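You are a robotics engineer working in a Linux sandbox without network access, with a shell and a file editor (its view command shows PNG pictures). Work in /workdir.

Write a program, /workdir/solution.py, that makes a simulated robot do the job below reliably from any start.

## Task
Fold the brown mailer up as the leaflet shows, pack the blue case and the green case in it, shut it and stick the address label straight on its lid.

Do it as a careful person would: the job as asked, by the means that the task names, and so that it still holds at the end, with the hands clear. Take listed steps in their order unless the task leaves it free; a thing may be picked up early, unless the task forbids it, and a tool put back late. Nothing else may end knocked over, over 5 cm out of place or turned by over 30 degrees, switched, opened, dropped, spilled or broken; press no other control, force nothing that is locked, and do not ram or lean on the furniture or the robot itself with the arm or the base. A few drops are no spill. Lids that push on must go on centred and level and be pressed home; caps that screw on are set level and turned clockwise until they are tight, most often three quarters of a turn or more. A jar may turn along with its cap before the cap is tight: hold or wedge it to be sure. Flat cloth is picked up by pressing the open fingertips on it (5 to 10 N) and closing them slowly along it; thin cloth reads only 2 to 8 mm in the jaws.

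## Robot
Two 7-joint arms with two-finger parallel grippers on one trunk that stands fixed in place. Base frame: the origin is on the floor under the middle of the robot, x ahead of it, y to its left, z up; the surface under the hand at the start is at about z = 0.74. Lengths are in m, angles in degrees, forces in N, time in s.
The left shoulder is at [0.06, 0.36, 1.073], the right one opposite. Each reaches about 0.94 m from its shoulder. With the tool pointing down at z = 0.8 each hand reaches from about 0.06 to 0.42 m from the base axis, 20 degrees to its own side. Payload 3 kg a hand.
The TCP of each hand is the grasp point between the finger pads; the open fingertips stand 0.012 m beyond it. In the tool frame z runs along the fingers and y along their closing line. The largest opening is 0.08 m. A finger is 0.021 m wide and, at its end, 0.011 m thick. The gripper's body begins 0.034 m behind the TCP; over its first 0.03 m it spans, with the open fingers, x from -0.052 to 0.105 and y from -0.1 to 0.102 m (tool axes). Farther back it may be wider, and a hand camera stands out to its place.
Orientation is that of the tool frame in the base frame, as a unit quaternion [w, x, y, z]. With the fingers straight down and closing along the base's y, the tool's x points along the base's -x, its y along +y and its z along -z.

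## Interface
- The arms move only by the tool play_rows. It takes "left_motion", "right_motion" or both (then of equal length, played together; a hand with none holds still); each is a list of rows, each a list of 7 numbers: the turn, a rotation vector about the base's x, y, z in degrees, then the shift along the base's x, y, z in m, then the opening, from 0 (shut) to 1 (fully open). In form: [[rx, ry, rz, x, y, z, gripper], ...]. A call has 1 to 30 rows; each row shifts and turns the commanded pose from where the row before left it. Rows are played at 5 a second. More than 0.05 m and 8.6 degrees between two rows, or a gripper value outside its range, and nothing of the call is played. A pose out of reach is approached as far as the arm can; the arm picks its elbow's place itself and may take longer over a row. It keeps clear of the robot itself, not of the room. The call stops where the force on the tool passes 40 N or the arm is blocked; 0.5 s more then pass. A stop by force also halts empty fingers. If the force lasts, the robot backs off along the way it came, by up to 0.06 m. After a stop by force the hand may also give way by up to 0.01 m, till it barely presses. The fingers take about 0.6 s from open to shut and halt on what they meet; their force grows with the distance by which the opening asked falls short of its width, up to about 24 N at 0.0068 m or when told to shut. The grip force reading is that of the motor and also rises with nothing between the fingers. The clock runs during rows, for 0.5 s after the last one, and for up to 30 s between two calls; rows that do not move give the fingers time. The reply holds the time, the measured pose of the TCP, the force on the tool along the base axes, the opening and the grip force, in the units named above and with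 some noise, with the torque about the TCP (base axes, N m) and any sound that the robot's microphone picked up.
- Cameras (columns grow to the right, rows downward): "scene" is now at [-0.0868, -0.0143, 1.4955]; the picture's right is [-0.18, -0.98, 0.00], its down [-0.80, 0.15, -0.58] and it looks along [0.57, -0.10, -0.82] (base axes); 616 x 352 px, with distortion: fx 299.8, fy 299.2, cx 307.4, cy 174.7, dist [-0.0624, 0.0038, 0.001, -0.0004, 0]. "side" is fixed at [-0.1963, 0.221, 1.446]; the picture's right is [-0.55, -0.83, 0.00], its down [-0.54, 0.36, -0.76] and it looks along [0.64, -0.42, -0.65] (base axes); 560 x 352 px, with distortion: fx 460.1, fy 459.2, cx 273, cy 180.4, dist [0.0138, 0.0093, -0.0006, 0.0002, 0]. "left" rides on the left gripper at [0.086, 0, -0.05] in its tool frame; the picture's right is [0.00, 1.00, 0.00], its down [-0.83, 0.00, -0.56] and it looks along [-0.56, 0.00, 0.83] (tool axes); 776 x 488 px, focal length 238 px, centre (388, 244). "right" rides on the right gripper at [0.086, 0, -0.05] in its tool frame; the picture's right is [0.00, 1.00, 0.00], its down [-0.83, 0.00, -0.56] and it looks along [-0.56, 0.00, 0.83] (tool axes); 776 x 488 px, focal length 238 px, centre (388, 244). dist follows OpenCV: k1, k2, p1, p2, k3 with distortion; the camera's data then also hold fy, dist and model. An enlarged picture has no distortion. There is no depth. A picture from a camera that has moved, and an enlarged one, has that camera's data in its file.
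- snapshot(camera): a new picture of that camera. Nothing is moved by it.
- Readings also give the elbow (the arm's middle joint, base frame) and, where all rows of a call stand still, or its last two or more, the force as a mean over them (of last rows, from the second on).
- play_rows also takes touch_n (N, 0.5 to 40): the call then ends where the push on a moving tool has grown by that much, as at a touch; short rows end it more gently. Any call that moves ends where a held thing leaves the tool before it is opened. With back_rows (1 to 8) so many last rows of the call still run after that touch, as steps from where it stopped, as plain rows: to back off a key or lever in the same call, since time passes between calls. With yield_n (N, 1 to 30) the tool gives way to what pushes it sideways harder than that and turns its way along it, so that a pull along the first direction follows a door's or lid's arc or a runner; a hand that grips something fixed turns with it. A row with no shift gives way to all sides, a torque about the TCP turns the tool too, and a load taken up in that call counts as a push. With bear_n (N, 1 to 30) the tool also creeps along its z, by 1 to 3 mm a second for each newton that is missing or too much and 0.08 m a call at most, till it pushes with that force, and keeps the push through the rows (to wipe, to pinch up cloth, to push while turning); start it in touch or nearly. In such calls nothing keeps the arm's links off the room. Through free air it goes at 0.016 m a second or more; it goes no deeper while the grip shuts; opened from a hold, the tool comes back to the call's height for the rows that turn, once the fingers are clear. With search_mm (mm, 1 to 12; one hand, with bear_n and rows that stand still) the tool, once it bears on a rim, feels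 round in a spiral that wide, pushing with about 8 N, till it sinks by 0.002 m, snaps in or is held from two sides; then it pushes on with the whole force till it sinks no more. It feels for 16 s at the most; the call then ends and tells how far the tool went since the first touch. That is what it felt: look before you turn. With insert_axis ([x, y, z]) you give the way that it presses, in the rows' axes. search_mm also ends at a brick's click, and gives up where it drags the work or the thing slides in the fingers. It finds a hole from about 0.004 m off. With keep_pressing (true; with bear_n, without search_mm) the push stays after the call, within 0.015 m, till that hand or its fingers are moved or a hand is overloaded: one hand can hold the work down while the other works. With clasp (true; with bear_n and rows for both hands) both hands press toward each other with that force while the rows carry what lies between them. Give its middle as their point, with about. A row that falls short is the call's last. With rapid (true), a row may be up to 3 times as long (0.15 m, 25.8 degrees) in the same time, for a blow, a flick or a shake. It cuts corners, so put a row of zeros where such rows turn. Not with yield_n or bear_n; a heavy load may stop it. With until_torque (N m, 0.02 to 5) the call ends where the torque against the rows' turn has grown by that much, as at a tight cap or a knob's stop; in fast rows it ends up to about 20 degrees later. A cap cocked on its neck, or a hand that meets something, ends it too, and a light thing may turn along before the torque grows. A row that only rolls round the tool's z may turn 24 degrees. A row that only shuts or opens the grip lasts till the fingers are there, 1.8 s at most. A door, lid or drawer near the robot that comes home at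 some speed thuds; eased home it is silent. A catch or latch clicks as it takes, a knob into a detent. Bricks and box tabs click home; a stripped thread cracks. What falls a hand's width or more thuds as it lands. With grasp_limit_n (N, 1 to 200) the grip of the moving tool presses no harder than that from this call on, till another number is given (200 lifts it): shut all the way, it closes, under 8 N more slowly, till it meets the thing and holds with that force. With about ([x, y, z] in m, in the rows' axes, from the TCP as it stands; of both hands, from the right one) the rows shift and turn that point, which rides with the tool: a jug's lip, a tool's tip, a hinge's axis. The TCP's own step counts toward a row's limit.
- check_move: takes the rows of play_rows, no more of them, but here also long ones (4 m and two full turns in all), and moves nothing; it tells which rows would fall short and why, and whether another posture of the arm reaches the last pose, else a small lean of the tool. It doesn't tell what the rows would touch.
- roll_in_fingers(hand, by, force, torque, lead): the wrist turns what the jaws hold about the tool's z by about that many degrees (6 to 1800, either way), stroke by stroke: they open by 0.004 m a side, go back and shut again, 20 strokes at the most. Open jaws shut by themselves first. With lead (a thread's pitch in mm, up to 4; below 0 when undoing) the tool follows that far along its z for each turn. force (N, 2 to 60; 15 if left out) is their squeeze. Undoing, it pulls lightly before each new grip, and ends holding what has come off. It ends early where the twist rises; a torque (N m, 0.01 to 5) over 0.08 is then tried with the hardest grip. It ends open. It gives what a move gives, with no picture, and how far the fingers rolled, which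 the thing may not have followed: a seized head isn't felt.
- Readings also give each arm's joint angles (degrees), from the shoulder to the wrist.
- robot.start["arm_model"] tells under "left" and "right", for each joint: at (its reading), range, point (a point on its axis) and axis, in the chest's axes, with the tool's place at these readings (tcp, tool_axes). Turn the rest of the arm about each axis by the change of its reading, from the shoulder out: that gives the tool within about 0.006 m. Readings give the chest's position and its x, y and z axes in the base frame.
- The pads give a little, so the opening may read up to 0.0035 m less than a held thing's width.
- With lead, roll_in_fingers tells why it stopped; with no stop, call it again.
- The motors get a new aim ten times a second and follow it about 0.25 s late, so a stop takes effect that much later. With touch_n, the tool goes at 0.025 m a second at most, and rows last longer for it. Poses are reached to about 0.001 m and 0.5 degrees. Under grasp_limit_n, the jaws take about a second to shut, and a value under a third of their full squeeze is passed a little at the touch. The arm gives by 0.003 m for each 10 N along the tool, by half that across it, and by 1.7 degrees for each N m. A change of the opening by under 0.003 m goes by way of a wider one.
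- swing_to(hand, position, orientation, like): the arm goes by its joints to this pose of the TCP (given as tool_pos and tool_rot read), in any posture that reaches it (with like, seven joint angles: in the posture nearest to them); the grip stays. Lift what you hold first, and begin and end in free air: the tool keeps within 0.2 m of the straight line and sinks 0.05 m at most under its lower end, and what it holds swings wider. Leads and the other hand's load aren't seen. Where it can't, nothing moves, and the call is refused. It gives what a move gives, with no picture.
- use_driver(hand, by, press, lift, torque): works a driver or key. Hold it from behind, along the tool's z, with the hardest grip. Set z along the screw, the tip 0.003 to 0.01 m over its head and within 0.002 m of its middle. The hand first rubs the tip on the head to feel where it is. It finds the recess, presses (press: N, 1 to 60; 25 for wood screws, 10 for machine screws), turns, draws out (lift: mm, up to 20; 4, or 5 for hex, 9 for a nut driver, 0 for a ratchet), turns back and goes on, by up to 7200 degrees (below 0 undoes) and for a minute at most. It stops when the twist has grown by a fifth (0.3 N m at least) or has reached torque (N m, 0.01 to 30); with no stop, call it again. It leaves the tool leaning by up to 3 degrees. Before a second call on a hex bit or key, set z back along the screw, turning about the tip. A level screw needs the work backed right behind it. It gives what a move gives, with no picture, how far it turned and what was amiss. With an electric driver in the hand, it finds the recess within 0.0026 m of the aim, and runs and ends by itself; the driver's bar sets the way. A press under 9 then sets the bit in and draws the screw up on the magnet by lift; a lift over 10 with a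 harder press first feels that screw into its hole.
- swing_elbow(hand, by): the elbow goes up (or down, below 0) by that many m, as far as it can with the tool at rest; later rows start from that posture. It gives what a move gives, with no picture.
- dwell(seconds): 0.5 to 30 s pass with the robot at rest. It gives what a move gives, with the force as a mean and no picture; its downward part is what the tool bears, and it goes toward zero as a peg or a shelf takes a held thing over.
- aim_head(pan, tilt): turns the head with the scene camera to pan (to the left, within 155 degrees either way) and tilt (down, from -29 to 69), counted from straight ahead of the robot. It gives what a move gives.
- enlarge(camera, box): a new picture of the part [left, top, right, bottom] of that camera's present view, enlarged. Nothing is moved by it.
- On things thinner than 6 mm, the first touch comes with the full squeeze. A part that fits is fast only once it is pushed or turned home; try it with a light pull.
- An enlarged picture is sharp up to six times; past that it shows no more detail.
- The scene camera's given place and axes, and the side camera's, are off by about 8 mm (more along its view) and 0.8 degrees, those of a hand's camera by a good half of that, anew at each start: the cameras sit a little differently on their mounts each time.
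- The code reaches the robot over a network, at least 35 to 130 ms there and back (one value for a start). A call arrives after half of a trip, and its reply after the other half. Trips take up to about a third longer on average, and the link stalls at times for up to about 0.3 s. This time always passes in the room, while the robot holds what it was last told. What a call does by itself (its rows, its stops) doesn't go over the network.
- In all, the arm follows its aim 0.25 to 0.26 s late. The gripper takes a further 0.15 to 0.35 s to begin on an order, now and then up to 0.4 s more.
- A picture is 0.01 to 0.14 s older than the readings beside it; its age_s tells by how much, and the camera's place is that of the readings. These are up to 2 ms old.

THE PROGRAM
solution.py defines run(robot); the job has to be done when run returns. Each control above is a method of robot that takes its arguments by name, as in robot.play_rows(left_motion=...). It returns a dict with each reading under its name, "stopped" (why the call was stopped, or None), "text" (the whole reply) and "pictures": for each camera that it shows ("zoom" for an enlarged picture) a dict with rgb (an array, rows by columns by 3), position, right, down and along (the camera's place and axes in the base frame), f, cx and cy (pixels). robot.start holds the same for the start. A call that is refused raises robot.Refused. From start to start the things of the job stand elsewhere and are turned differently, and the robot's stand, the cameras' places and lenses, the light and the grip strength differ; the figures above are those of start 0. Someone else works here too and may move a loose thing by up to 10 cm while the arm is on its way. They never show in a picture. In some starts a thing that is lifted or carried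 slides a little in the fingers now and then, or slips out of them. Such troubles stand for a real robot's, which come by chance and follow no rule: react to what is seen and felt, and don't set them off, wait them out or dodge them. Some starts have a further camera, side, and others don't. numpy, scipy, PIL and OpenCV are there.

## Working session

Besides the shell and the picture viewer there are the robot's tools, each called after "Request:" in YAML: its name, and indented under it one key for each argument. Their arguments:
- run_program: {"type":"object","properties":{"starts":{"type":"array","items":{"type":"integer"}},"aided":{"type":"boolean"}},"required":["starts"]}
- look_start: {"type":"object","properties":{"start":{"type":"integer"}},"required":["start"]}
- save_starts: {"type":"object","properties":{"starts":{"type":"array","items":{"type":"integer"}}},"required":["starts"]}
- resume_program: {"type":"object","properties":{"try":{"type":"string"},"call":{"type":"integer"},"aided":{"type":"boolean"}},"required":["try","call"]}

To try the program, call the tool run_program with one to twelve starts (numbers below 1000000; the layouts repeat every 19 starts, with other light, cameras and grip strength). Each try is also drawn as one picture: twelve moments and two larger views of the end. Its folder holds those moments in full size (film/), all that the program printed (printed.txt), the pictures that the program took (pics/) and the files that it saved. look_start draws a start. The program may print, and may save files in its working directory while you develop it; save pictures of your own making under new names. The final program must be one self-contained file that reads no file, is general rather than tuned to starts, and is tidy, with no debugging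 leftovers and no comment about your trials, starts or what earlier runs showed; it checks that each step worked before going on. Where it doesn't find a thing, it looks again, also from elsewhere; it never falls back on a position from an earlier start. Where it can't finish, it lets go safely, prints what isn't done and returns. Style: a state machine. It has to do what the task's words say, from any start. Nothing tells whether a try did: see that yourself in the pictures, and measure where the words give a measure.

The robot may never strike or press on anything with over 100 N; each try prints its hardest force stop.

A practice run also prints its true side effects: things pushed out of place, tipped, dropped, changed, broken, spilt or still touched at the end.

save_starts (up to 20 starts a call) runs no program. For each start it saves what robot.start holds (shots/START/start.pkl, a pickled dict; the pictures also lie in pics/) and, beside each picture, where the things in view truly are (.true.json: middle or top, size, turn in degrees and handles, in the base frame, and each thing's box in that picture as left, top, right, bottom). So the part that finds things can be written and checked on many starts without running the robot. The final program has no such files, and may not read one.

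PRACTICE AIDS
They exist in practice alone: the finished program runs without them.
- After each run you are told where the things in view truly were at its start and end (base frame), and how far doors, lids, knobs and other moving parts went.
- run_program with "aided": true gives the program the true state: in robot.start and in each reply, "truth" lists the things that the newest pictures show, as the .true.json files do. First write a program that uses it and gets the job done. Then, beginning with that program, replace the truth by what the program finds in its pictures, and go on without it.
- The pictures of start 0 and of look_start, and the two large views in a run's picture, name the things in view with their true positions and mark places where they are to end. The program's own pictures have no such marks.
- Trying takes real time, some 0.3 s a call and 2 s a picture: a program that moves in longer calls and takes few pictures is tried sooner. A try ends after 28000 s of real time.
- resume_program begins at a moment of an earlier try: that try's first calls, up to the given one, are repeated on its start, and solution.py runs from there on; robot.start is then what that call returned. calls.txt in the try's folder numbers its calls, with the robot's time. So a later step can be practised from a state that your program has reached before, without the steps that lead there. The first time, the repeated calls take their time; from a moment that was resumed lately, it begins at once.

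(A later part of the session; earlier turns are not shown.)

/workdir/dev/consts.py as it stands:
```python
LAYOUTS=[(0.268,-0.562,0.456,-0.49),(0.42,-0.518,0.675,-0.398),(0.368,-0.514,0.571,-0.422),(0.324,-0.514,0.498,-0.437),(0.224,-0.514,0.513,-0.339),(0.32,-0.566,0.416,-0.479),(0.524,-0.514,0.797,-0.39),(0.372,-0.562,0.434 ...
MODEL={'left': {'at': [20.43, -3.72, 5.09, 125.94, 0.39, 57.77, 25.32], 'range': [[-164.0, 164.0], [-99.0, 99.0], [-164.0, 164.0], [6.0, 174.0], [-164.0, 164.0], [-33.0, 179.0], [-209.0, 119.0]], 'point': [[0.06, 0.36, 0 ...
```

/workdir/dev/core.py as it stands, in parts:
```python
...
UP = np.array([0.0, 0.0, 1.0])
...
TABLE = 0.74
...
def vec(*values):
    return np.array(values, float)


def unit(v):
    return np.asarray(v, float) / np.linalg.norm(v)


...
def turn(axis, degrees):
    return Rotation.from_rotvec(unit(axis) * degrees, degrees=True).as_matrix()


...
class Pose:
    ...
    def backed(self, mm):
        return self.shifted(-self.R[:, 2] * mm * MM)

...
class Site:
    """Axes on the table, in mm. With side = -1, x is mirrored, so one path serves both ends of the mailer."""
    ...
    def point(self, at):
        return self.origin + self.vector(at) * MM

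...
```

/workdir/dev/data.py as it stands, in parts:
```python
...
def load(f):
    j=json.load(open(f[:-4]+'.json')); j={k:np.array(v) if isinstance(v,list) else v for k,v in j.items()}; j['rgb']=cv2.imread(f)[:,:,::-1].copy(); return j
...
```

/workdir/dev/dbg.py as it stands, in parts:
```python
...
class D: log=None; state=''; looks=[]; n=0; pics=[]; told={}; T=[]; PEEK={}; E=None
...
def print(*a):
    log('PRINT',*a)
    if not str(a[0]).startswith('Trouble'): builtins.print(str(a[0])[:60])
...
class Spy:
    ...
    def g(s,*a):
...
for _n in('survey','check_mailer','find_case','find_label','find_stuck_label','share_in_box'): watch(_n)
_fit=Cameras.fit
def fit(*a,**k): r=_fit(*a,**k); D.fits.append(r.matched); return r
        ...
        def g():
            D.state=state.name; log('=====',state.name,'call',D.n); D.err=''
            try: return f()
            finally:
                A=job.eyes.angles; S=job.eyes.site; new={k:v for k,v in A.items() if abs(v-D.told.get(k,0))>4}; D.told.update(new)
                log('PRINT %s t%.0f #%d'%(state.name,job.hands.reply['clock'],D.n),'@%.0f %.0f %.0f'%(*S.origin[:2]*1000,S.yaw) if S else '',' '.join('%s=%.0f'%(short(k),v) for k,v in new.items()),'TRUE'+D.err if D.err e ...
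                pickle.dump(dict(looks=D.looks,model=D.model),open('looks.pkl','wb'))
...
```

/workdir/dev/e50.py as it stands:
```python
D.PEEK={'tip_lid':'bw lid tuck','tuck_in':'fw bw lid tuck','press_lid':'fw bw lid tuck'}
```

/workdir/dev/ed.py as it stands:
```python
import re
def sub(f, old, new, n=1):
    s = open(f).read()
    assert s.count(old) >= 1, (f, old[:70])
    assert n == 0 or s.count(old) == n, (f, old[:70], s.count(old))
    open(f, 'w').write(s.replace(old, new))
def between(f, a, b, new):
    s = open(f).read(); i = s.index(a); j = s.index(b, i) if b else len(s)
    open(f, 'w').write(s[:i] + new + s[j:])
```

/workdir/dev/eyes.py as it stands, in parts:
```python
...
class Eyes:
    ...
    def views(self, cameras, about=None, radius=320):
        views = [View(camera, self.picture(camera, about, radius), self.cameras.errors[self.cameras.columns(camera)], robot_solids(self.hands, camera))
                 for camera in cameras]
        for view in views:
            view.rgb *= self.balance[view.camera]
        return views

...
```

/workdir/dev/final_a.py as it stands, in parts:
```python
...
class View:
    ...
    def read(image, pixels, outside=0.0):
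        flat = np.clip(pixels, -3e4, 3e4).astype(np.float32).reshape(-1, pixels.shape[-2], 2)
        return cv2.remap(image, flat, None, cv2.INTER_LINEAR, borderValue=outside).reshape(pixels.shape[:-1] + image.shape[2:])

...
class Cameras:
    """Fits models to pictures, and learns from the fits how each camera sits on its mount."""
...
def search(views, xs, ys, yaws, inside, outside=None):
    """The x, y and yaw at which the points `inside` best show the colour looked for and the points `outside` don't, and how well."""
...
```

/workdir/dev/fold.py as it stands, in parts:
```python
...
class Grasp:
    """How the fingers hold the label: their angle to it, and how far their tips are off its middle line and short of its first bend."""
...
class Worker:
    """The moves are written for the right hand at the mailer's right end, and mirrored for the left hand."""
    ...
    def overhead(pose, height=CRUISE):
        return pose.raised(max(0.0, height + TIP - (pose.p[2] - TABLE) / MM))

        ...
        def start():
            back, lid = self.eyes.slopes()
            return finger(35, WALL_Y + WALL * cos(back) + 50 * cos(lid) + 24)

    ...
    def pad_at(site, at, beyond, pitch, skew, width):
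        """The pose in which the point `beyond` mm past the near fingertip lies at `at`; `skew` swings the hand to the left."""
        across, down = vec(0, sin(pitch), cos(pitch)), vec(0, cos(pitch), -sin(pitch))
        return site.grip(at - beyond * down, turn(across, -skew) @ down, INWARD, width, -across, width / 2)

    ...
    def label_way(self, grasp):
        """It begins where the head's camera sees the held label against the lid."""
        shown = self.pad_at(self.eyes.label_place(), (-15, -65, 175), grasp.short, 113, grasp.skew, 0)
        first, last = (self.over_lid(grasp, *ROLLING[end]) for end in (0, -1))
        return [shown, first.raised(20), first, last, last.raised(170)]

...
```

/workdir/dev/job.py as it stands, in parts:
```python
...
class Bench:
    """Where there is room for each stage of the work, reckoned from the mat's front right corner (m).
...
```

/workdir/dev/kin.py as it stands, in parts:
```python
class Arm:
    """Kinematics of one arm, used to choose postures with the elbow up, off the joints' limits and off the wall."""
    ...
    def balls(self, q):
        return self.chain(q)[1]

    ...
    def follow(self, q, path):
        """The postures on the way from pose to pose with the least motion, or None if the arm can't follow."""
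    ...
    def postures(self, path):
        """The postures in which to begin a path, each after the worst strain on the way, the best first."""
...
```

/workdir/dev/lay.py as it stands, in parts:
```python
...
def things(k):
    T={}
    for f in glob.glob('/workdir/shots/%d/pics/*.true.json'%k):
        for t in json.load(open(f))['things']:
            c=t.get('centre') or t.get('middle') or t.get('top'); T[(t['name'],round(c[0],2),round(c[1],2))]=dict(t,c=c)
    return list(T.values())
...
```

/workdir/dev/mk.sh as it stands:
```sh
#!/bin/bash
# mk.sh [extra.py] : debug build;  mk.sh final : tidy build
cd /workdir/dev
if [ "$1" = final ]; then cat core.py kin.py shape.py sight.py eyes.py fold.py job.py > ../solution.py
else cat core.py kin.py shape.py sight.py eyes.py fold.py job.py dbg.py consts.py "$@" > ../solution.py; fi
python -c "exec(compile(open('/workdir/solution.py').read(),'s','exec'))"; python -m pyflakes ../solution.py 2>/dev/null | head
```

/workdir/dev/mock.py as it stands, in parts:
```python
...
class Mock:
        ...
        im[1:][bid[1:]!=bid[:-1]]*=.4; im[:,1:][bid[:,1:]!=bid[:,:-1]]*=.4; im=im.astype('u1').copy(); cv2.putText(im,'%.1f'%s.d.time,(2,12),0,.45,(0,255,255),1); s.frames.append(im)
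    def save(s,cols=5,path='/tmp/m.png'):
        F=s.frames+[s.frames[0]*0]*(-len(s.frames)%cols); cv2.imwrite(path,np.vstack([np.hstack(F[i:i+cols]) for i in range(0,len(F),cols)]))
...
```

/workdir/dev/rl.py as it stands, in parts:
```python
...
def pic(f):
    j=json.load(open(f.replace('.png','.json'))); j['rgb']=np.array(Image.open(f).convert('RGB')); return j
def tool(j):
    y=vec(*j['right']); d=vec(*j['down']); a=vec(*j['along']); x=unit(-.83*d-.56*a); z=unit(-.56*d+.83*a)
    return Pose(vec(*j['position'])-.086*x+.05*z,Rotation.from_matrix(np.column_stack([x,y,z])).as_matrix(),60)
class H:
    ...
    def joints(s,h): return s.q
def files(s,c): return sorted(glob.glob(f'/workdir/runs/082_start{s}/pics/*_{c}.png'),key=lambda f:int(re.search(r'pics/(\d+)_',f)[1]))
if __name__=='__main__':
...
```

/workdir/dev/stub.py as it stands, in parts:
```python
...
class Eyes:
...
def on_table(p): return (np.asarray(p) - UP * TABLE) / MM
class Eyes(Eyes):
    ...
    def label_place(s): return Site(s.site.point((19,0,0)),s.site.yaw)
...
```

Request:
run_program:
  starts: [0,5,6,19,24]
  aided: true

```text
start 0: the program ran to its end; ended at 72 s after 37 calls; force stops 0; side effects: order label is still touched; picture: runs/084_start0/film.png
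truly, at the start (base frame, m): brown mailer middle [0.468, -0.281, 0.742], turned 6.0 degrees; case middle [0.357, 0.013, 0.748], turned -111.0 degrees; brown mailer inside top [0.467, -0.277, 0.743], turned 6.0 degrees; case middle [0.529, 0.172, 0.748], turned -144.0 degrees; address label middle [0.456, -0.49, 0.815], turned -77.0 degrees; label feeder middle [0.505, -0.479, 0.777], turned -77.0 degrees; brown mailer left front ear middle [0.377, -0.365, 0.742], turned to -0.0 degrees (shut 90.0, open 0.0); brown mailer front wall middle [0.476, -0.355, 0.742], turned to -0.0 degrees (shut 90.0, open 0.0); brown mailer tuck flap middle [0.443, -0.066, 0.742], turned to 0.0 degrees (shut 90.0, open 0.0); brown mailer left outer wall middle [0.356, -0.294, 0.742], turned to -0.0 degrees (shut 90.0, open 0.0); brown mailer lid middle [0.451, -0.135, 0.742], turned to -0.0 degrees (shut 90.0, open 0.0); brown mailer right lid wing middle [0.543, -0.125, 0.742], turned to -0.0 degrees (shut 90.0, open 0.0); brown mailer left wall top middle [0.324, -0.297, 0.742], turned to -0.0 degrees (shut 90.0, open 0.0); brown mailer left inner wall middle [0.292, -0.301, 0.742], turned to -0.0 degrees (shut 90.0, open 0.0); brown mailer right front ear middle [0.575, -0.342, 0.742], turned to -0.0 degrees (shut 90.0, open 0.0); brown mailer left back ear middle [0.361, -0.22, 0.742], turned to 0.0 degrees (shut 90.0, open 0.0)
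truly, at the end (base frame, m): brown mailer middle [0.468, -0.281, 0.742], turned 6.0 degrees; case middle [0.357, 0.013, 0.748], turned -111.0 degrees; brown mailer inside top [0.467, -0.277, 0.743], turned 6.0 degrees; case middle [0.529, 0.172, 0.748], turned -144.0 degrees; address label middle [0.502, -0.111, 0.85], turned -87.0 degrees; brown mailer lid middle [0.451, -0.135, 0.742], turned to -0.0 degrees (shut 90.0, open 0.0); brown mailer tuck flap middle [0.443, -0.066, 0.742], turned to 0.0 degrees (shut 90.0, open 0.0); brown mailer right lid wing middle [0.543, -0.125, 0.742], turned to -0.0 degrees (shut 90.0, open 0.0); brown mailer back wall middle [0.459, -0.207, 0.742], turned to -0.1 degrees (shut 90.0, open 0.0); brown mailer right back ear middle [0.558, -0.198, 0.742], turned to -0.0 degrees (shut 90.0, open 0.0); brown mailer left lid wing middle [0.359, -0.145, 0.742], turned to -0.0 degrees (shut 90.0, open 0.0); brown mailer left back ear middle [0.361, -0.22, 0.742], turned to 0.0 degrees (shut 90.0, open 0.0); brown mailer right outer wall middle [0.579, -0.269, 0.742], turned to -0.0 degrees (shut 90.0, open 0.0); guide pin middle [0.39, 0.315, 0.792], turned -90.0 degrees; brown mailer right wall top middle [0.612, -0.265, 0.742], turned to -0.0 degrees (shut 90.0, open 0.0); guide pin middle [0.34, 0.315, 0.792], turned -90.0 degrees
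truly, parts that move: brown mailer left front ear turns from 90 (shut) to 0 (open) degrees: -0 at the start, -0 to -0 on the way, -0 at the end; brown mailer front wall turns from 90 (shut) to 0 (open) degrees: -0 at the start, -0 to -0 on the way, -0 at the end; brown mailer tuck flap turns from 90 (shut) to 0 (open) degrees: 0 at the start, 0 to 0 on the way, 0 at the end; brown mailer left outer wall turns from 90 (shut) to 0 (open) degrees: -0 at the start, -0 to -0 on the way, -0 at the end; brown mailer lid turns from 90 (shut) to 0 (open) degrees: -0 at the start, -0 to -0 on the way, -0 at the end; brown mailer right lid wing turns from 90 (shut) to 0 (open) degrees: -0 at the start, -0 to -0 on the way, -0 at the end; brown mailer left wall top turns from 90 (shut) to 0 (open) degrees: -0 at the start, -0 to -0 on the way, -0 at the end; brown mailer left inner wall turns from 90 (shut) to 0 (open) degrees: -0 at the start, -0 to -0 on the way, -0 at the end
bx0 by0 sk20 LOST m0.00 true aside -0.8 short 7.2 n-0.2
  over lid [  0.7  19.3 110. ] 1.0 61

start 5: the program ran to its end; ended at 68 s after 36 calls; force stops 0; side effects: order label is still touched; picture: runs/084_start5/film.png
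truly, at the start (base frame, m): brown mailer middle [0.398, -0.176, 0.741], turned -92.0 degrees; case middle [0.599, 0.186, 0.748], turned -107.0 degrees; brown mailer inside top [0.402, -0.176, 0.743], turned -92.0 degrees; case middle [0.582, 0.045, 0.748], turned 56.0 degrees; address label middle [0.416, -0.479, 0.815], turned -68.0 degrees; label feeder middle [0.463, -0.461, 0.777], turned -68.0 degrees; brown mailer right inner wall middle [0.392, -0.352, 0.741], turned to -0.0 degrees (shut 90.0, open 0.0); brown mailer right wall top middle [0.393, -0.321, 0.741], turned to -0.0 degrees (shut 90.0, open 0.0); brown mailer right outer wall middle [0.395, -0.288, 0.741], turned to -0.0 degrees (shut 90.0, open 0.0); brown mailer right back ear middle [0.468, -0.278, 0.741], turned to 0.0 degrees (shut 90.0, open 0.0); brown mailer right front ear middle [0.322, -0.273, 0.741], turned to -0.0 degrees (shut 90.0, open 0.0); brown mailer left lid wing middle [0.548, -0.088, 0.741], turned to 0.0 degrees (shut 90.0, open 0.0); brown mailer right lid wing middle [0.542, -0.274, 0.741], turned to 0.0 degrees (shut 90.0, open 0.0); brown mailer left back ear middle [0.474, -0.079, 0.741], turned to 0.0 degrees (shut 90.0, open 0.0); brown mailer tuck flap middle [0.615, -0.183, 0.741], turned to -0.0 degrees (shut 90.0, open 0.0); brown mailer back wall middle [0.473, -0.178, 0.741], turned to -0.0 degrees (shut 90.0, open 0.0)
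truly, at the end (base frame, m): brown mailer middle [0.398, -0.176, 0.741], turned -92.0 degrees; case middle [0.599, 0.186, 0.748], turned -107.0 degrees; brown mailer inside top [0.402, -0.176, 0.743], turned -92.0 degrees; case middle [0.582, 0.045, 0.748], turned 56.0 degrees; address label middle [0.501, -0.117, 0.855], turned -88.0 degrees; brown mailer left back ear middle [0.474, -0.079, 0.741], turned to 0.0 degrees (shut 90.0, open 0.0); brown mailer left lid wing middle [0.548, -0.088, 0.741], turned to 0.0 degrees (shut 90.0, open 0.0); brown mailer back wall middle [0.473, -0.178, 0.741], turned to -0.0 degrees (shut 90.0, open 0.0); brown mailer lid middle [0.546, -0.181, 0.741], turned to -0.0 degrees (shut 90.0, open 0.0); brown mailer left outer wall middle [0.402, -0.064, 0.741], turned to -0.0 degrees (shut 90.0, open 0.0); brown mailer left wall top middle [0.403, -0.031, 0.741], turned to -0.0 degrees (shut 90.0, open 0.0); brown mailer left inner wall middle [0.404, 0.0, 0.741], turned to -0.0 degrees (shut 90.0, open 0.0); brown mailer tuck flap middle [0.615, -0.183, 0.741], turned to -0.0 degrees (shut 90.0, open 0.0); brown mailer left front ear middle [0.329, -0.074, 0.741], turned to -0.0 degrees (shut 90.0, open 0.0); brown mailer right back ear middle [0.468, -0.278, 0.741], turned to 0.0 degrees (shut 90.0, open 0.0); brown mailer right lid wing middle [0.542, -0.274, 0.741], turned to 0.0 degrees (shut 90.0, open 0.0)
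truly, parts that move: brown mailer right inner wall turns from 90 (shut) to 0 (open) degrees: -0 at the start, -0 to -0 on the way, -0 at the end; brown mailer right wall top turns from 90 (shut) to 0 (open) degrees: -0 at the start, -0 to -0 on the way, -0 at the end; brown mailer right outer wall turns from 90 (shut) to 0 (open) degrees: -0 at the start, -0 to -0 on the way, -0 at the end; brown mailer right back ear turns from 90 (shut) to 0 (open) degrees: 0 at the start, 0 to 0 on the way, 0 at the end; brown mailer right front ear turns from 90 (shut) to 0 (open) degrees: -0 at the start, -0 to -0 on the way, -0 at the end; brown mailer left lid wing turns from 90 (shut) to 0 (open) degrees: 0 at the start, 0 to 0 on the way, 0 at the end; brown mailer right lid wing turns from 90 (shut) to 0 (open) degrees: 0 at the start, 0 to 0 on the way, 0 at the end; brown mailer left back ear turns from 90 (shut) to 0 (open) degrees: 0 at the start, 0 to 0 on the way, 0 at the end
bx0 by0 sk10 LOST m0.75 true aside -2.7 short 2.8 n1.3
  over lid [  2.7  18.3 115. ] 0.0 61

start 6: the program ran to its end; ended at 71 s after 34 calls; force stops 0; side effects: order label is still touched; picture: runs/084_start6/film.png
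truly, at the start (base frame, m): brown mailer middle [0.631, -0.062, 0.742], turned -117.0 degrees; case middle [0.731, 0.275, 0.748], turned 156.0 degrees; brown mailer inside top [0.635, -0.064, 0.743], turned -117.0 degrees; case middle [0.781, 0.133, 0.748], turned -16.0 degrees; address label middle [0.797, -0.39, 0.815], turned -119.0 degrees; guide pin middle [0.59, 0.365, 0.792], turned -90.0 degrees; guide pin middle [0.64, 0.365, 0.792], turned -90.0 degrees; pin block middle [0.615, 0.365, 0.752], turned -90.0 degrees; brown mailer left front ear middle [0.612, 0.059, 0.742], turned to -0.0 degrees (shut 90.0, open 0.0); brown mailer right inner wall middle [0.551, -0.22, 0.742], turned to -0.0 degrees (shut 90.0, open 0.0); brown mailer right wall top middle [0.566, -0.192, 0.742], turned to -0.0 degrees (shut 90.0, open 0.0); brown mailer right back ear middle [0.651, -0.184, 0.742], turned to -0.0 degrees (shut 90.0, open 0.0); brown mailer right lid wing middle [0.72, -0.212, 0.742], turned to -0.0 degrees (shut 90.0, open 0.0); brown mailer right outer wall middle [0.58, -0.163, 0.742], turned to -0.0 degrees (shut 90.0, open 0.0); brown mailer left inner wall middle [0.711, 0.095, 0.742], turned to -0.0 degrees (shut 90.0, open 0.0); brown mailer left wall top middle [0.697, 0.067, 0.742], turned to -0.0 degrees (shut 90.0, open 0.0)
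truly, at the end (base frame, m): brown mailer middle [0.631, -0.062, 0.742], turned -117.0 degrees; case middle [0.731, 0.275, 0.748], turned 156.0 degrees; brown mailer inside top [0.635, -0.064, 0.743], turned -117.0 degrees; case middle [0.781, 0.133, 0.748], turned -16.0 degrees; address label middle [0.599, -0.064, 0.848], turned -88.0 degrees; brown mailer front wall middle [0.565, -0.029, 0.742], turned to -0.0 degrees (shut 90.0, open 0.0); brown mailer right front ear middle [0.521, -0.118, 0.742], turned to -0.0 degrees (shut 90.0, open 0.0); brown mailer right outer wall middle [0.58, -0.163, 0.742], turned to -0.0 degrees (shut 90.0, open 0.0); brown mailer back wall middle [0.698, -0.096, 0.742], turned to -0.1 degrees (shut 90.0, open 0.0); brown mailer right wall top middle [0.566, -0.192, 0.742], turned to -0.0 degrees (shut 90.0, open 0.0); brown mailer right back ear middle [0.651, -0.184, 0.742], turned to -0.0 degrees (shut 90.0, open 0.0); brown mailer left front ear middle [0.612, 0.059, 0.742], turned to -0.0 degrees (shut 90.0, open 0.0); brown mailer left outer wall middle [0.682, 0.038, 0.742], turned to -0.0 degrees (shut 90.0, open 0.0); brown mailer right inner wall middle [0.551, -0.22, 0.742], turned to -0.0 degrees (shut 90.0, open 0.0); brown mailer left back ear middle [0.741, -0.007, 0.742], turned to 0.0 degrees (shut 90.0, open 0.0); brown mailer left wall top middle [0.697, 0.067, 0.742], turned to -0.0 degrees (shut 90.0, open 0.0)
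truly, parts that move: brown mailer left front ear turns from 90 (shut) to 0 (open) degrees: -0 at the start, -0 to -0 on the way, -0 at the end; brown mailer right inner wall turns from 90 (shut) to 0 (open) degrees: -0 at the start, -0 to -0 on the way, -0 at the end; brown mailer right wall top turns from 90 (shut) to 0 (open) degrees: -0 at the start, -0 to -0 on the way, -0 at the end; brown mailer right back ear turns from 90 (shut) to 0 (open) degrees: -0 at the start, -0 to -0 on the way, -0 at the end; brown mailer right lid wing turns from 90 (shut) to 0 (open) degrees: -0 at the start, -0 to -0 on the way, -0 at the end; brown mailer right outer wall turns from 90 (shut) to 0 (open) degrees: -0 at the start, -0 to -0 on the way, -0 at the end; brown mailer left inner wall turns from 90 (shut) to 0 (open) degrees: -0 at the start, -0 to -0 on the way, -0 at the end; brown mailer left wall top turns from 90 (shut) to 0 (open) degrees: -0 at the start, -0 to -0 on the way, -0 at the end
bx0 by0 sk0 skew -0.0 aside 7.7 short 0.5 m0.73 true aside 5.6 short 4.8 n0.2
  over lid [  0.8  22.3 108. ] 0.0 61

start 19: the program ran to its end; ended at 76 s after 43 calls; force stops 0; side effects: order label is still touched; picture: runs/084_start19/film.png
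truly, at the start (base frame, m): brown mailer middle [0.468, -0.281, 0.742], turned 6.0 degrees; case middle [0.357, 0.013, 0.748], turned -111.0 degrees; brown mailer inside top [0.467, -0.277, 0.743], turned 6.0 degrees; case middle [0.529, 0.172, 0.748], turned -144.0 degrees; address label middle [0.456, -0.49, 0.815], turned -77.0 degrees; brown mailer tuck flap middle [0.443, -0.066, 0.742], turned to 0.0 degrees (shut 90.0, open 0.0); brown mailer lid middle [0.451, -0.135, 0.742], turned to -0.0 degrees (shut 90.0, open 0.0); brown mailer right lid wing middle [0.543, -0.125, 0.742], turned to -0.0 degrees (shut 90.0, open 0.0); brown mailer left lid wing middle [0.359, -0.145, 0.742], turned to -0.0 degrees (shut 90.0, open 0.0); brown mailer back wall middle [0.459, -0.207, 0.742], turned to -0.1 degrees (shut 90.0, open 0.0); brown mailer right back ear middle [0.558, -0.198, 0.742], turned to -0.0 degrees (shut 90.0, open 0.0); label feeder middle [0.505, -0.479, 0.777], turned -77.0 degrees; leaflet middle [0.768, -0.067, 0.873], turned -79.0 degrees; brown mailer left back ear middle [0.361, -0.22, 0.742], turned to 0.0 degrees (shut 90.0, open 0.0); brown mailer left front ear middle [0.377, -0.365, 0.742], turned to -0.0 degrees (shut 90.0, open 0.0); brown mailer right outer wall middle [0.579, -0.269, 0.742], turned to -0.0 degrees (shut 90.0, open 0.0)
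truly, at the end (base frame, m): brown mailer middle [0.468, -0.281, 0.742], turned 6.0 degrees; case middle [0.357, 0.013, 0.748], turned -111.0 degrees; brown mailer inside top [0.467, -0.277, 0.743], turned 6.0 degrees; case middle [0.529, 0.172, 0.748], turned -144.0 degrees; address label middle [0.503, -0.106, 0.849], turned -88.0 degrees; brown mailer lid middle [0.451, -0.135, 0.742], turned to -0.0 degrees (shut 90.0, open 0.0); brown mailer tuck flap middle [0.443, -0.066, 0.742], turned to 0.0 degrees (shut 90.0, open 0.0); brown mailer right lid wing middle [0.543, -0.125, 0.742], turned to -0.0 degrees (shut 90.0, open 0.0); brown mailer back wall middle [0.459, -0.207, 0.742], turned to -0.1 degrees (shut 90.0, open 0.0); brown mailer right back ear middle [0.558, -0.198, 0.742], turned to -0.0 degrees (shut 90.0, open 0.0); brown mailer left lid wing middle [0.359, -0.145, 0.742], turned to -0.0 degrees (shut 90.0, open 0.0); brown mailer left back ear middle [0.361, -0.22, 0.742], turned to 0.0 degrees (shut 90.0, open 0.0); brown mailer right outer wall middle [0.579, -0.269, 0.742], turned to -0.0 degrees (shut 90.0, open 0.0); guide pin middle [0.39, 0.315, 0.792], turned -90.0 degrees; brown mailer right wall top middle [0.612, -0.265, 0.742], turned to -0.0 degrees (shut 90.0, open 0.0); guide pin middle [0.34, 0.315, 0.792], turned -90.0 degrees
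truly, parts that move: brown mailer tuck flap turns from 90 (shut) to 0 (open) degrees: 0 at the start, 0 to 0 on the way, 0 at the end; brown mailer lid turns from 90 (shut) to 0 (open) degrees: -0 at the start, -0 to -0 on the way, -0 at the end; brown mailer right lid wing turns from 90 (shut) to 0 (open) degrees: -0 at the start, -0 to -0 on the way, -0 at the end; brown mailer left lid wing turns from 90 (shut) to 0 (open) degrees: -0 at the start, -0 to -0 on the way, -0 at the end; brown mailer back wall turns from 90 (shut) to 0 (open) degrees: -0.1 at the start, -0.1 to -0.1 on the way, -0.1 at the end; brown mailer right back ear turns from 90 (shut) to 0 (open) degrees: -0 at the start, -0 to -0 on the way, -0 at the end; brown mailer left back ear turns from 90 (shut) to 0 (open) degrees: 0 at the start, 0 to 0 on the way, 0 at the end; brown mailer left front ear turns from 90 (shut) to 0 (open) degrees: -0 at the start, -0 to -0 on the way, -0 at the end
bx0 by0 sk20 LOST m0.00 true aside 1.3 short 8.5 n1.0
  over lid [ -0.3  20.4 109. ] 0.0 62

start 24: the program ran to its end; ended at 73 s after 36 calls; force stops 0; side effects: order label is still touched; picture: runs/084_start24/film.png
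truly, at the start (base frame, m): brown mailer middle [0.398, -0.176, 0.741], turned -92.0 degrees; case middle [0.599, 0.186, 0.748], turned -107.0 degrees; brown mailer inside top [0.402, -0.176, 0.743], turned -92.0 degrees; case middle [0.582, 0.045, 0.748], turned 56.0 degrees; address label middle [0.416, -0.479, 0.815], turned -68.0 degrees; label feeder middle [0.463, -0.461, 0.777], turned -68.0 degrees; brown mailer right inner wall middle [0.392, -0.352, 0.741], turned to -0.0 degrees (shut 90.0, open 0.0); brown mailer right wall top middle [0.393, -0.321, 0.741], turned to -0.0 degrees (shut 90.0, open 0.0); brown mailer right outer wall middle [0.395, -0.288, 0.741], turned to -0.0 degrees (shut 90.0, open 0.0); brown mailer right back ear middle [0.468, -0.278, 0.741], turned to 0.0 degrees (shut 90.0, open 0.0); brown mailer right lid wing middle [0.542, -0.274, 0.741], turned to 0.0 degrees (shut 90.0, open 0.0); brown mailer right front ear middle [0.322, -0.273, 0.741], turned to -0.0 degrees (shut 90.0, open 0.0); brown mailer back wall middle [0.473, -0.178, 0.741], turned to -0.0 degrees (shut 90.0, open 0.0); brown mailer lid middle [0.546, -0.181, 0.741], turned to -0.0 degrees (shut 90.0, open 0.0); brown mailer left lid wing middle [0.548, -0.088, 0.741], turned to 0.0 degrees (shut 90.0, open 0.0); brown mailer front wall middle [0.324, -0.173, 0.741], turned to -0.0 degrees (shut 90.0, open 0.0)
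truly, at the end (base frame, m): brown mailer middle [0.398, -0.176, 0.741], turned -92.0 degrees; case middle [0.599, 0.186, 0.748], turned -107.0 degrees; brown mailer inside top [0.402, -0.176, 0.743], turned -92.0 degrees; case middle [0.582, 0.045, 0.748], turned 56.0 degrees; address label middle [0.5, -0.104, 0.854], turned -87.0 degrees; brown mailer left back ear middle [0.474, -0.079, 0.741], turned to 0.0 degrees (shut 90.0, open 0.0); brown mailer left lid wing middle [0.548, -0.088, 0.741], turned to 0.0 degrees (shut 90.0, open 0.0); brown mailer back wall middle [0.473, -0.178, 0.741], turned to -0.0 degrees (shut 90.0, open 0.0); brown mailer left outer wall middle [0.402, -0.064, 0.741], turned to -0.0 degrees (shut 90.0, open 0.0); brown mailer lid middle [0.546, -0.181, 0.741], turned to -0.0 degrees (shut 90.0, open 0.0); brown mailer left wall top middle [0.403, -0.031, 0.741], turned to -0.0 degrees (shut 90.0, open 0.0); brown mailer left inner wall middle [0.404, 0.0, 0.741], turned to -0.0 degrees (shut 90.0, open 0.0); brown mailer tuck flap middle [0.615, -0.183, 0.741], turned to -0.0 degrees (shut 90.0, open 0.0); brown mailer left front ear middle [0.329, -0.074, 0.741], turned to -0.0 degrees (shut 90.0, open 0.0); brown mailer right back ear middle [0.468, -0.278, 0.741], turned to 0.0 degrees (shut 90.0, open 0.0); brown mailer front wall middle [0.324, -0.173, 0.741], turned to -0.0 degrees (shut 90.0, open 0.0)
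truly, parts that move: brown mailer right inner wall turns from 90 (shut) to 0 (open) degrees: -0 at the start, -0 to -0 on the way, -0 at the end; brown mailer right wall top turns from 90 (shut) to 0 (open) degrees: -0 at the start, -0 to -0 on the way, -0 at the end; brown mailer right outer wall turns from 90 (shut) to 0 (open) degrees: -0 at the start, -0 to -0 on the way, -0 at the end; brown mailer right back ear turns from 90 (shut) to 0 (open) degrees: 0 at the start, 0 to 0 on the way, 0 at the end; brown mailer right lid wing turns from 90 (shut) to 0 (open) degrees: 0 at the start, 0 to 0 on the way, 0 at the end; brown mailer right front ear turns from 90 (shut) to 0 (open) degrees: -0 at the start, -0 to -0 on the way, -0 at the end; brown mailer back wall turns from 90 (shut) to 0 (open) degrees: -0 at the start, -0 to -0 on the way, -0 at the end; brown mailer lid turns from 90 (shut) to 0 (open) degrees: -0 at the start, -0 to -0 on the way, -0 at the end
bx0 by0 sk20 LOST m0.00 true aside 1.4 short 2.1 n0.2
  over lid [ -1.4  17.4 114. ] 1.0 61
```

```bash
cd /workdir/dev; cat > /tmp/b.py <<'EOF'
import sys; sys.argv=['x']; __name__='m'
exec(open('/workdir/dev/rl.py').read())
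ims=[]
for run,s in (('084',0),('084',5),('084',6),('084',19),('084',24),('083',3)):
    d=f'/workdir/runs/{run}_start{s}/'; z=sorted(glob.glob(d+'pics/*_zoom.png'))[-1]; n=int(re.search(r'pics/(\d+)_',z)[1]); r=pic(d+'pics/%03d_right.png'%(n+1))
    q=np.radians([float(x) for x in re.findall(r'q\[(.*?)\]',open(d+'log.txt').read())[-1].split()])
    h=H(s%19,tool(r),1); h.q=h.arms['right'].follow(q,[h.P])[-1]; E=Eyes(None,h); P=pic(z); E.picture=lambda c,a,r:P
    v,=E.views(['scene']); im=P['rgb'][...,::-1].copy(); m=(v.robot_depth<1e4).astype(np.uint8); im[(m-cv2.erode(m,None))>0]=(0,0,255)
    im=cv2.resize(im,(440,252),interpolation=cv2.INTER_AREA); cv2.putText(im,str(s),(5,20),0,.7,(0,255,255),2); ims.append(im)
cv2.imwrite('/tmp/m.png',np.vstack([np.hstack(ims[i:i+3]) for i in (0,3)]))
EOF
python /tmp/b.py; grep -a -E "swing" ../runs/084_start{0,5,19,24}/log.txt | cut -c12-190 | grep -v -E " t[0-9] "
```

```text
_start0/log.txt:9 t21 swing_in_parts:243<swing_into:235 R p[15 -20 251.7] F[0 0 0] w0.0 q[ 15  -6  17 138   2  48 -62]
_start0/log.txt:13 t34 swing_in_parts:243<swing_into:235 R p[300 26 253.1] F[ 1  0 -1] w60.4 q[-68  -3  81 137 128 -22 -38]
_start0/log.txt:14 t35 swing_low:1609<take_label:1634 R p[386 -69 153.2] F[-1  0  0] w60.4
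_start0/log.txt:26 swing_to ['swing_in_parts:243', 'swing_into:235'] REFUSED it found no way there; nothing moved
_start0/log.txt:27 swing_to ['swing_in_parts:243', '<genexpr>:247'] REFUSED it found no way there; nothing moved
_start0/log.txt:28 t56 swing_in_parts:243<<genexpr>:247 R p[293 89 289.5] F[0 1 0] w0.2 q[-61 -11  70 140 104  -2 -47]
_start0/log.txt:29 t58 swing_in_parts:243<<genexpr>:247 R p[247 92 309.2] F[ 0 -1  0] w0.2 q[-42 -17  50 145  71  16 -46]
_start0/log.txt:30 t60 swing_in_parts:243<<genexpr>:247 R p[246 -61 281.6] F[0 0 1] w0.2 q[ -8 -28  11 154   6  54 -47]
_start0/log.txt:32 t69 swing_in_parts:243<swing_into:235 R p[1 -58 251.8] F[0 0 0] w0.2 q[114  45 -87 118  30  92  92]
_start5/log.txt:9 t20 swing_in_parts:243<swing_into:235 R p[14 -21 252.4] F[0 0 0] w0.0 q[ 14  -7  18 139   3  48 -62]
_start5/log.txt:13 t33 swing_in_parts:243<swing_into:235 R p[380 -107 155.2] F[-1  0  1] w60.6 q[ 24 -14 -38 161 122   1 -66]
_start5/log.txt:25 swing_to ['swing_in_parts:243', 'swing_into:235'] REFUSED it found no way there; nothing moved
_start5/log.txt:26 swing_to ['swing_in_parts:243', '<genexpr>:247'] REFUSED it found no way there; nothing moved
_start5/log.txt:27 t53 swing_in_parts:243<<genexpr>:247 R p[310 -10 236.8] F[ 0 -1  0] w0.4 q[ 16 -19 -17 159  96  10 -57]
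_start5/log.txt:28 t55 swing_in_parts:243<<genexpr>:247 R p[251 12 280.4] F[ 1  1 -1] w0.4 q[  9 -22  -9 157  65  24 -53]
_start5/log.txt:29 t57 swing_in_parts:243<<genexpr>:247 R p[243 -61 282.2] F[0 0 0] w0.4 q[ -7 -28  10 154   6  54 -47]
_start5/log.txt:31 t64 swing_in_parts:243<swing_into:235 R p[3 -57 251.8] F[-1 -1  0] w0.4 q[114  27 -86 123  25  83 100]
_start19/log.txt:9 t21 swing_in_parts:243<swing_into:235 R p[15 -20 252.2] F[ 1  0 -1] w0.0 q[ 16  -6  16 138   2  48 -61]
_start19/log.txt:13 t34 swing_in_parts:243<swing_into:235 R p[298 25 251.2] F[-1 -1  0] w59.8 q[-70  -4  84 137 128 -22 -37]
_start19/log.txt:14 t36 swing_low:1609<take_label:1634 R p[385 -67 153.2] F[1 0 0] w59.8
_start19/log.txt:26 swing_to ['swing_in_parts:243', 'swing_into:235'] REFUSED it found no way there; nothing moved
_start19/log.txt:27 swing_to ['swing_in_parts:243', '<genexpr>:247'] REFUSED it found no way there; nothing moved
_start19/log.txt:28 swing_to ['swing_in_parts:243', '<genexpr>:247'] REFUSED it found no way there; nothing moved
_start19/log.txt:29 t57 swing_in_parts:243<<genexpr>:247 R p[302 65 271.8] F[0 1 0] w0.2 q[-69  -8  80 136 126 -12 -52]
_start19/log.txt:30 t58 swing_in_parts:243<<genexpr>:247 R p[293 89 291.6] F[0 1 0] w0.2 q[-56 -10  67 140 101  -4 -43]
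_start19/log.txt:31 t60 swing_in_parts:243<<genexpr>:247 R p[248 91 312.4] F[0 0 0] w0.2 q[-43 -17  51 145  72  17 -46]
_start19/log.txt:32 t62 swing_in_parts:243<<genexpr>:247 R p[250 -61 282.1] F[-1  0  0] w0.2 q[ -8 -28  11 154   6  54 -47]
_start19/log.txt:34 swing_to ['swing_in_parts:243', 'swing_into:235'] REFUSED it found no way there; nothing moved
_start19/log.txt:35 swing_to ['swing_in_parts:243', 'swing_into:235'] REFUSED it found no way there; nothing moved
_start19/log.txt:36 swing_to ['swing_in_parts:243', 'swing_into:235'] REFUSED it found no way there; nothing moved
_start19/log.txt:37 t71 swing_in_parts:243<swing_into:235 R p[139 -64 251.8] F[0 1 1] w0.2 q[116  46 -99 133  26  85  78]
_start19/log.txt:38 t72 swing_into:237<<genexpr>:212 R p[1 -59 250.8] F[1 0 0] w0.2
_start24/log.txt:9 t22 swing_in_parts:243<swing_into:235 R p[16 -20 250.7] F[ 0 -1  0] w0.0 q[ 16  -6  16 138   2  48 -61]
_start24/log.txt:13 t37 swing_in_parts:243<swing_into:235 R p[289 -14 252.3] F[0 0 0] w59.7 q[ 124   45 -109  161   86   22   16]
_start24/log.txt:14 t38 swing_low:1609<take_label:1634 R p[378 -109 152.0] F[0 0 1] w59.7 q[105  43 -98 170 127  31 -32]
_start24/log.txt:26 t62 swing_in_parts:243<swing_into:235 R p[249 -61 281.2] F[0 0 0] w0.4 q[ -7 -28  10 154   6  54 -47]
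_start24/log.txt:28 swing_to ['swing_in_parts:243', 'swing_into:235'] REFUSED it found no way there; nothing moved
_start24/log.txt:29 swing_to ['swing_in_parts:243', 'swing_into:235'] REFUSED it found no way there; nothing moved
_start24/log.txt:30 t69 swing_in_parts:243<swing_into:235 R p[-71 -56 252.3] F[0 0 1] w0.4 q[108  46 -79 106  33  97  99]
_start24/log.txt:31 t70 swing_into:237<<genexpr>:212 R p[0 -57 250.3] F[-1  0  0] w0.4
```

View /tmp/m.png

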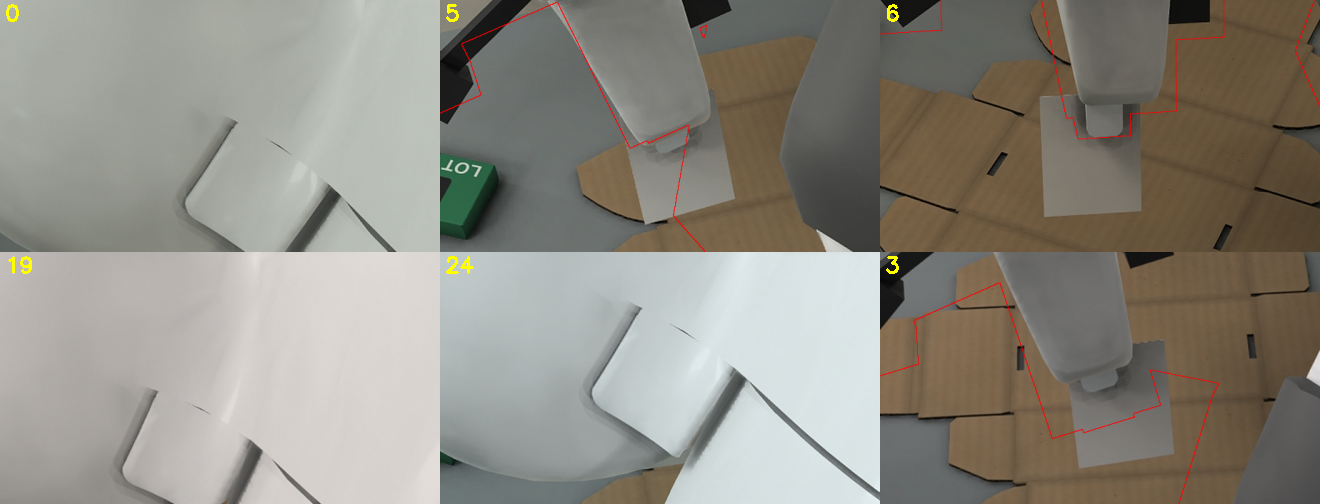

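```bash
cd /workdir/dev; cat > /tmp/c.py <<'EOF'
import pickle,sys,multiprocessing as mp
for f in('core.py','kin.py','shape.py','fold.py','job.py','consts.py'): exec(compile(open('/workdir/dev/'+f).read(),f,'exec'))
from lay import things
def one(k):
    st=pickle.load(open(f'/workdir/shots/{k}/start.pkl','rb')); arm=Arm('right',MODEL['right'],st); arm.wall=LAYOUTS[k][1]-.015
    t=[t for t in things(k) if t['name']=='address label'][0]; B=Bench(*LAYOUTS[k][:2],Site(vec(*t['c'][:2],TABLE),t['yaw'])); g=B.ends['left']; S=Site(g.origin+vec(.012,0,0),-88)
    class E: label_place=staticmethod(lambda: Site(S.point((19,0,0)),S.yaw))
    W=Worker(None,E,'right'); head=vec(*st['pictures']['scene']['position']); out=[]
    for sk in (0,10,20):
        for ss,at in OPT:
            way=W.label_way(Grasp(sk)); sh=way[0]=W.pad_at(E.label_place(),at,7,113,sk if ss is None else ss,0)
            P=arm.postures([W.overhead(sh),*way,W.overhead(way[-1])])
            if not P: out.append('none'); continue
            q=arm.follow(P[0][1],[sh])[-1]; b=arm.balls(q)[:35]; d=unit(sh.backed(-35).p-head); v=b-head
            out.append('%4.0f/%.1f'%((np.linalg.norm(v-np.outer(v@d,d),axis=1)-arm.radii[:35]).min()*1000,P[0][0]))
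        out.append('|')
    return '%d %s'%(k,' '.join(out))
OPT=[(None,(-15,-65,175)),(0,(-15,-65,175)),(-10,(-15,-65,175)),(-10,(-40,-65,175))]
with mp.Pool(2) as p:
    for s in p.imap(one,[0,3,4,5,6,9,14,18]): print(s,flush=True)
EOF
time PYTHONPATH=. python /tmp/c.py
```

```text
Traceback (most recent call last):
  File "/tmp/c.py", line 2, in <module>
    for f in('core.py','kin.py','shape.py','fold.py','job.py','consts.py'): exec(compile(open('/workdir/dev/'+f).read(),f,'exec'))
                                                                            ~~~~^^^^^^^^^^^^^^^^^^^^^^^^^^^^^^^^^^^^^^^^^^^^^^^^^^
  File "core.py", line 13, in <module>
    import cv2
ModuleNotFoundError: No module named 'cv2'

real	0m0.102s
user	0m0.078s
sys	0m0.018s
```

```bash
cd /workdir/dev; echo $PYTHONPATH; time PYTHONPATH=$PYTHONPATH:. python /tmp/c.py
```

```text
0   91/1.0   91/1.0  114/1.6   99/1.3 |   20/0.5   54/0.5  106/0.6   93/0.6 |  -29/0.5    9/0.5   25/0.5   28/0.5 |
3   61/0.8   61/0.8   89/0.8   86/0.7 |   20/0.5   35/0.5   62/0.5   59/0.5 |  -38/0.7   -6/0.7   25/0.7   23/0.7 |
4   73/0.8   73/0.8  103/0.8   99/0.8 |   27/0.5   46/0.5   75/0.5   71/0.5 |  -45/0.7    6/0.7   32/0.7   35/0.7 |
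5   40/0.5   40/0.5  101/0.6   83/0.6 |   13/0.5   49/0.5   98/0.6   92/0.6 |  -23/0.5    3/0.5   20/0.5   23/0.5 |
6   48/0.4   48/0.4   74/0.3   74/0.4 |    9/0.4   21/0.4   40/0.4   43/0.4 |  -31/0.6   10/0.6   13/0.6   21/0.6 |
9  116/1.8  116/1.8  125/0.9  122/1.0 |   18/0.5   71/0.5  121/0.6  121/0.6 |   -5/0.5   18/0.5   62/0.6   62/0.6 |
14   29/0.6   29/0.6   71/0.6   64/0.6 |   13/0.5   49/0.6  100/0.6   93/0.6 |  -23/0.5    2/0.5   20/0.5   23/0.5 |
18   54/0.7   54/0.7   82/0.7   79/0.7 |   14/0.5   29/0.5   56/0.5   53/0.5 |  -32/0.7   -7/0.7   19/0.7   21/0.7 |
real	0m38.720s
user	1m2.712s
sys	0m0.205s
```

```bash
cd /workdir/dev; cat > /tmp/e.py <<'EOF'
from ed import *
sub('fold.py',"(-15, -65, 175), grasp.short, 113, grasp.skew, 0)","(-15, -65, 175), grasp.short, 113, -15, 0)")
sub('fold.py','''"""It begins where the head's camera sees the held label against the lid."""''','''"""It begins where the head's camera sees the held label past the elbow, against the lid."""''')
sub('dbg.py',"_fit=Cameras.fit","""_held=Eyes.find_held_label
def held(s,hand,yaw):
    D.fits=[]
    try: L=_held(s,hand,yaw); x,y,_=turn(UP,-L.yaw)@on_table(L.origin); print('held sk%d: %.1f aside %.1f short %.1f m%.2f'%(yaw,L.yaw-yaw,-x,y-11,D.fits[-1])); return L
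    except Lost: print('held sk%d LOST m%.2f'%(yaw,D.fits[-1])); raise
Eyes.find_held_label=held
_fit=Cameras.fit""")
EOF
PYTHONPATH=$PYTHONPATH:. python /tmp/e.py; time FROM=HOME DYAW=2 DXY=.012,0 python stub.py "range(19)" | sed 's/[A-Z]* l [a-z_]* pin.l7 [0-9]*;*//g'; ./mk.sh e50.py
```

```text
0 t182 looks 8 ok  PEEL r swing_low bigswing 132; PEEL r rest bigswing 139
1 t180 looks 8 ok   
2 t180 looks 8 ok    PEEL r swing_low bigswing 132
3 t180 looks 8 ok    PEEL r swing_low wall -3; PEEL r take_label wall -5
4 t180 looks 8 ok  
5 t182 looks 8 ok    PEEL r swing_low bigswing 130; PEEL r swing_low q4 170; PEEL r take_label q4 167; PEEL r rest bigswing 150
6 t182 looks 8 ok   
7 t180 looks 8 ok    LABEL r lay_label bigswing 142; LABEL r lay_label REACH 0; LABEL r rise REACH 0; LABEL r rest bigswing 161
8 t180 looks 8 ok    LABEL r lay_label bigswing 145; LABEL r lay_label REACH 0; LABEL r rise REACH 0; LABEL r rest bigswing 163
9 t180 looks 8 ok  LABEL r lay_label bigswing 133
10 t180 looks 8 ok   
11 t180 looks 8 ok   
12 t180 looks 8 ok   
13 t180 looks 8 ok   
14 t180 looks 8 ok  SEAT r rise wall -3; SEAT r rest wall -3; LABEL r lay_label bigswing 138
15 t180 looks 8 ok    LABEL r lay_label bigswing 133
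16 t180 looks 8 ok   
17 t180 looks 8 ok   
18 t180 looks 8 ok   
real	1m56.380s
user	3m5.168s
sys	0m0.190s
```

```bash
cd /workdir/dev; FROM=HOME DYAW=2 DXY=.012,0 python stub.py "[7,8]" LABEL | grep -v -E "pin/|left"; grep -n "def label_way" -A5 old82/fold.py; grep -n "def lay_label" -A28 fold.py | tail -18
```

```text
7
   LABEL right swing [ -7 -28  10 154   6  54 -47] -> [ 129   13 -104  133   37   72   95] at [ 0.425 -0.101  0.992]
     ! ('LABEL', 'r', 'lay_label', 'bigswing') -142 ['fly_over:91', 'travel:95', 'lay_label:678'] q[ 129   13 -104  133   37   72   95] p[ 430 -340 1022]
     ! ('LABEL', 'r', 'lay_label', 'REACH') 0 ['lay_label:682'] q[ 131   -7 -101  142    9   41  115] p[ 448 -104  912]
     ! ('LABEL', 'r', 'rise', 'REACH') 0 ['go_up:78', 'rise:81', 'fly_over:90'] q[ 131   -7 -101  142    9   41  115] p[ 460 -110  910]
   LABEL right swing [ 131   -7 -101  142    9   41  115] -> [ -7 -28  10 154   6  54 -47] at [ 0.43  -0.34   1.022]
     ! ('LABEL', 'r', 'rest', 'bigswing') -161 ['fly_over:91', 'rest:115'] q[ -7 -28  10 154   6  54 -47] p[ 460 -110  992]
8
   LABEL right swing [ -7 -28  10 154   6  54 -46] -> [ 125    7 -100  131   32   70   98] at [ 0.439 -0.101  0.992]
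     ! ('LABEL', 'r', 'lay_label', 'bigswing') -145 ['fly_over:91', 'travel:95', 'lay_label:678'] q[ 125    7 -100  131   32   70   98] p[ 430 -340 1022]
     ! ('LABEL', 'r', 'lay_label', 'REACH') 0 ['lay_label:682'] q[ 139   -9 -109  140    5   42  116] p[ 462 -104  912]
     ! ('LABEL', 'r', 'rise', 'REACH') 0 ['go_up:78', 'rise:81', 'fly_over:90'] q[ 139   -9 -109  140    5   42  116] p[ 474 -110  910]
   LABEL right swing [ 139   -9 -109  140    5   42  116] -> [ -7 -28  10 154   6  54 -46] at [ 0.43  -0.34   1.022]
     ! ('LABEL', 'r', 'rest', 'bigswing') -163 ['fly_over:91', 'rest:115'] q[ -7 -28  10 154   6  54 -46] p[ 474 -110  992]
634:    def label_way(self, skew):
635-        first, last = (self.over_lid(skew, *ROLLING[end]) for end in (0, -1))
636-        return [first.raised(70), first, last, last.raised(170)]
637-
638-    def lay_label(self):
639-        """Rolls the label down on the lid from its far end, pins it with one finger and draws the other off the glue."""
678-        self.travel(*self.label_way(self.grasp))
679-        for look in (self.look, self.check_grasp):
680-            with suppress(Lost):
681-                look()
682-        self.move(self.over_lid(self.grasp, *ROLLING[0]).raised(20), step=15)
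683-        self.look()
684-        self.carries_label = False
685-        self.move(*[self.over_lid(self.grasp, *stage) for stage in ROLLING], step=4, swing=4)
686-        press(self.aim, 3, 6)
687-        press(self.aim, 8, 4)
688-        across = self.site.vector((0, sin(ROLLING[-1][1]), cos(ROLLING[-1][1])))
689-        for width in (3.5, 10):
690-            open_to(width, -1, 7)
691-        for width in (16, 22, 30, 38, 48, 60):
692-            open_to(width, 1, 2)
693-        self.move(self.aim.raised(40), step=5)
694-
695-    def press_label(self, label):
```

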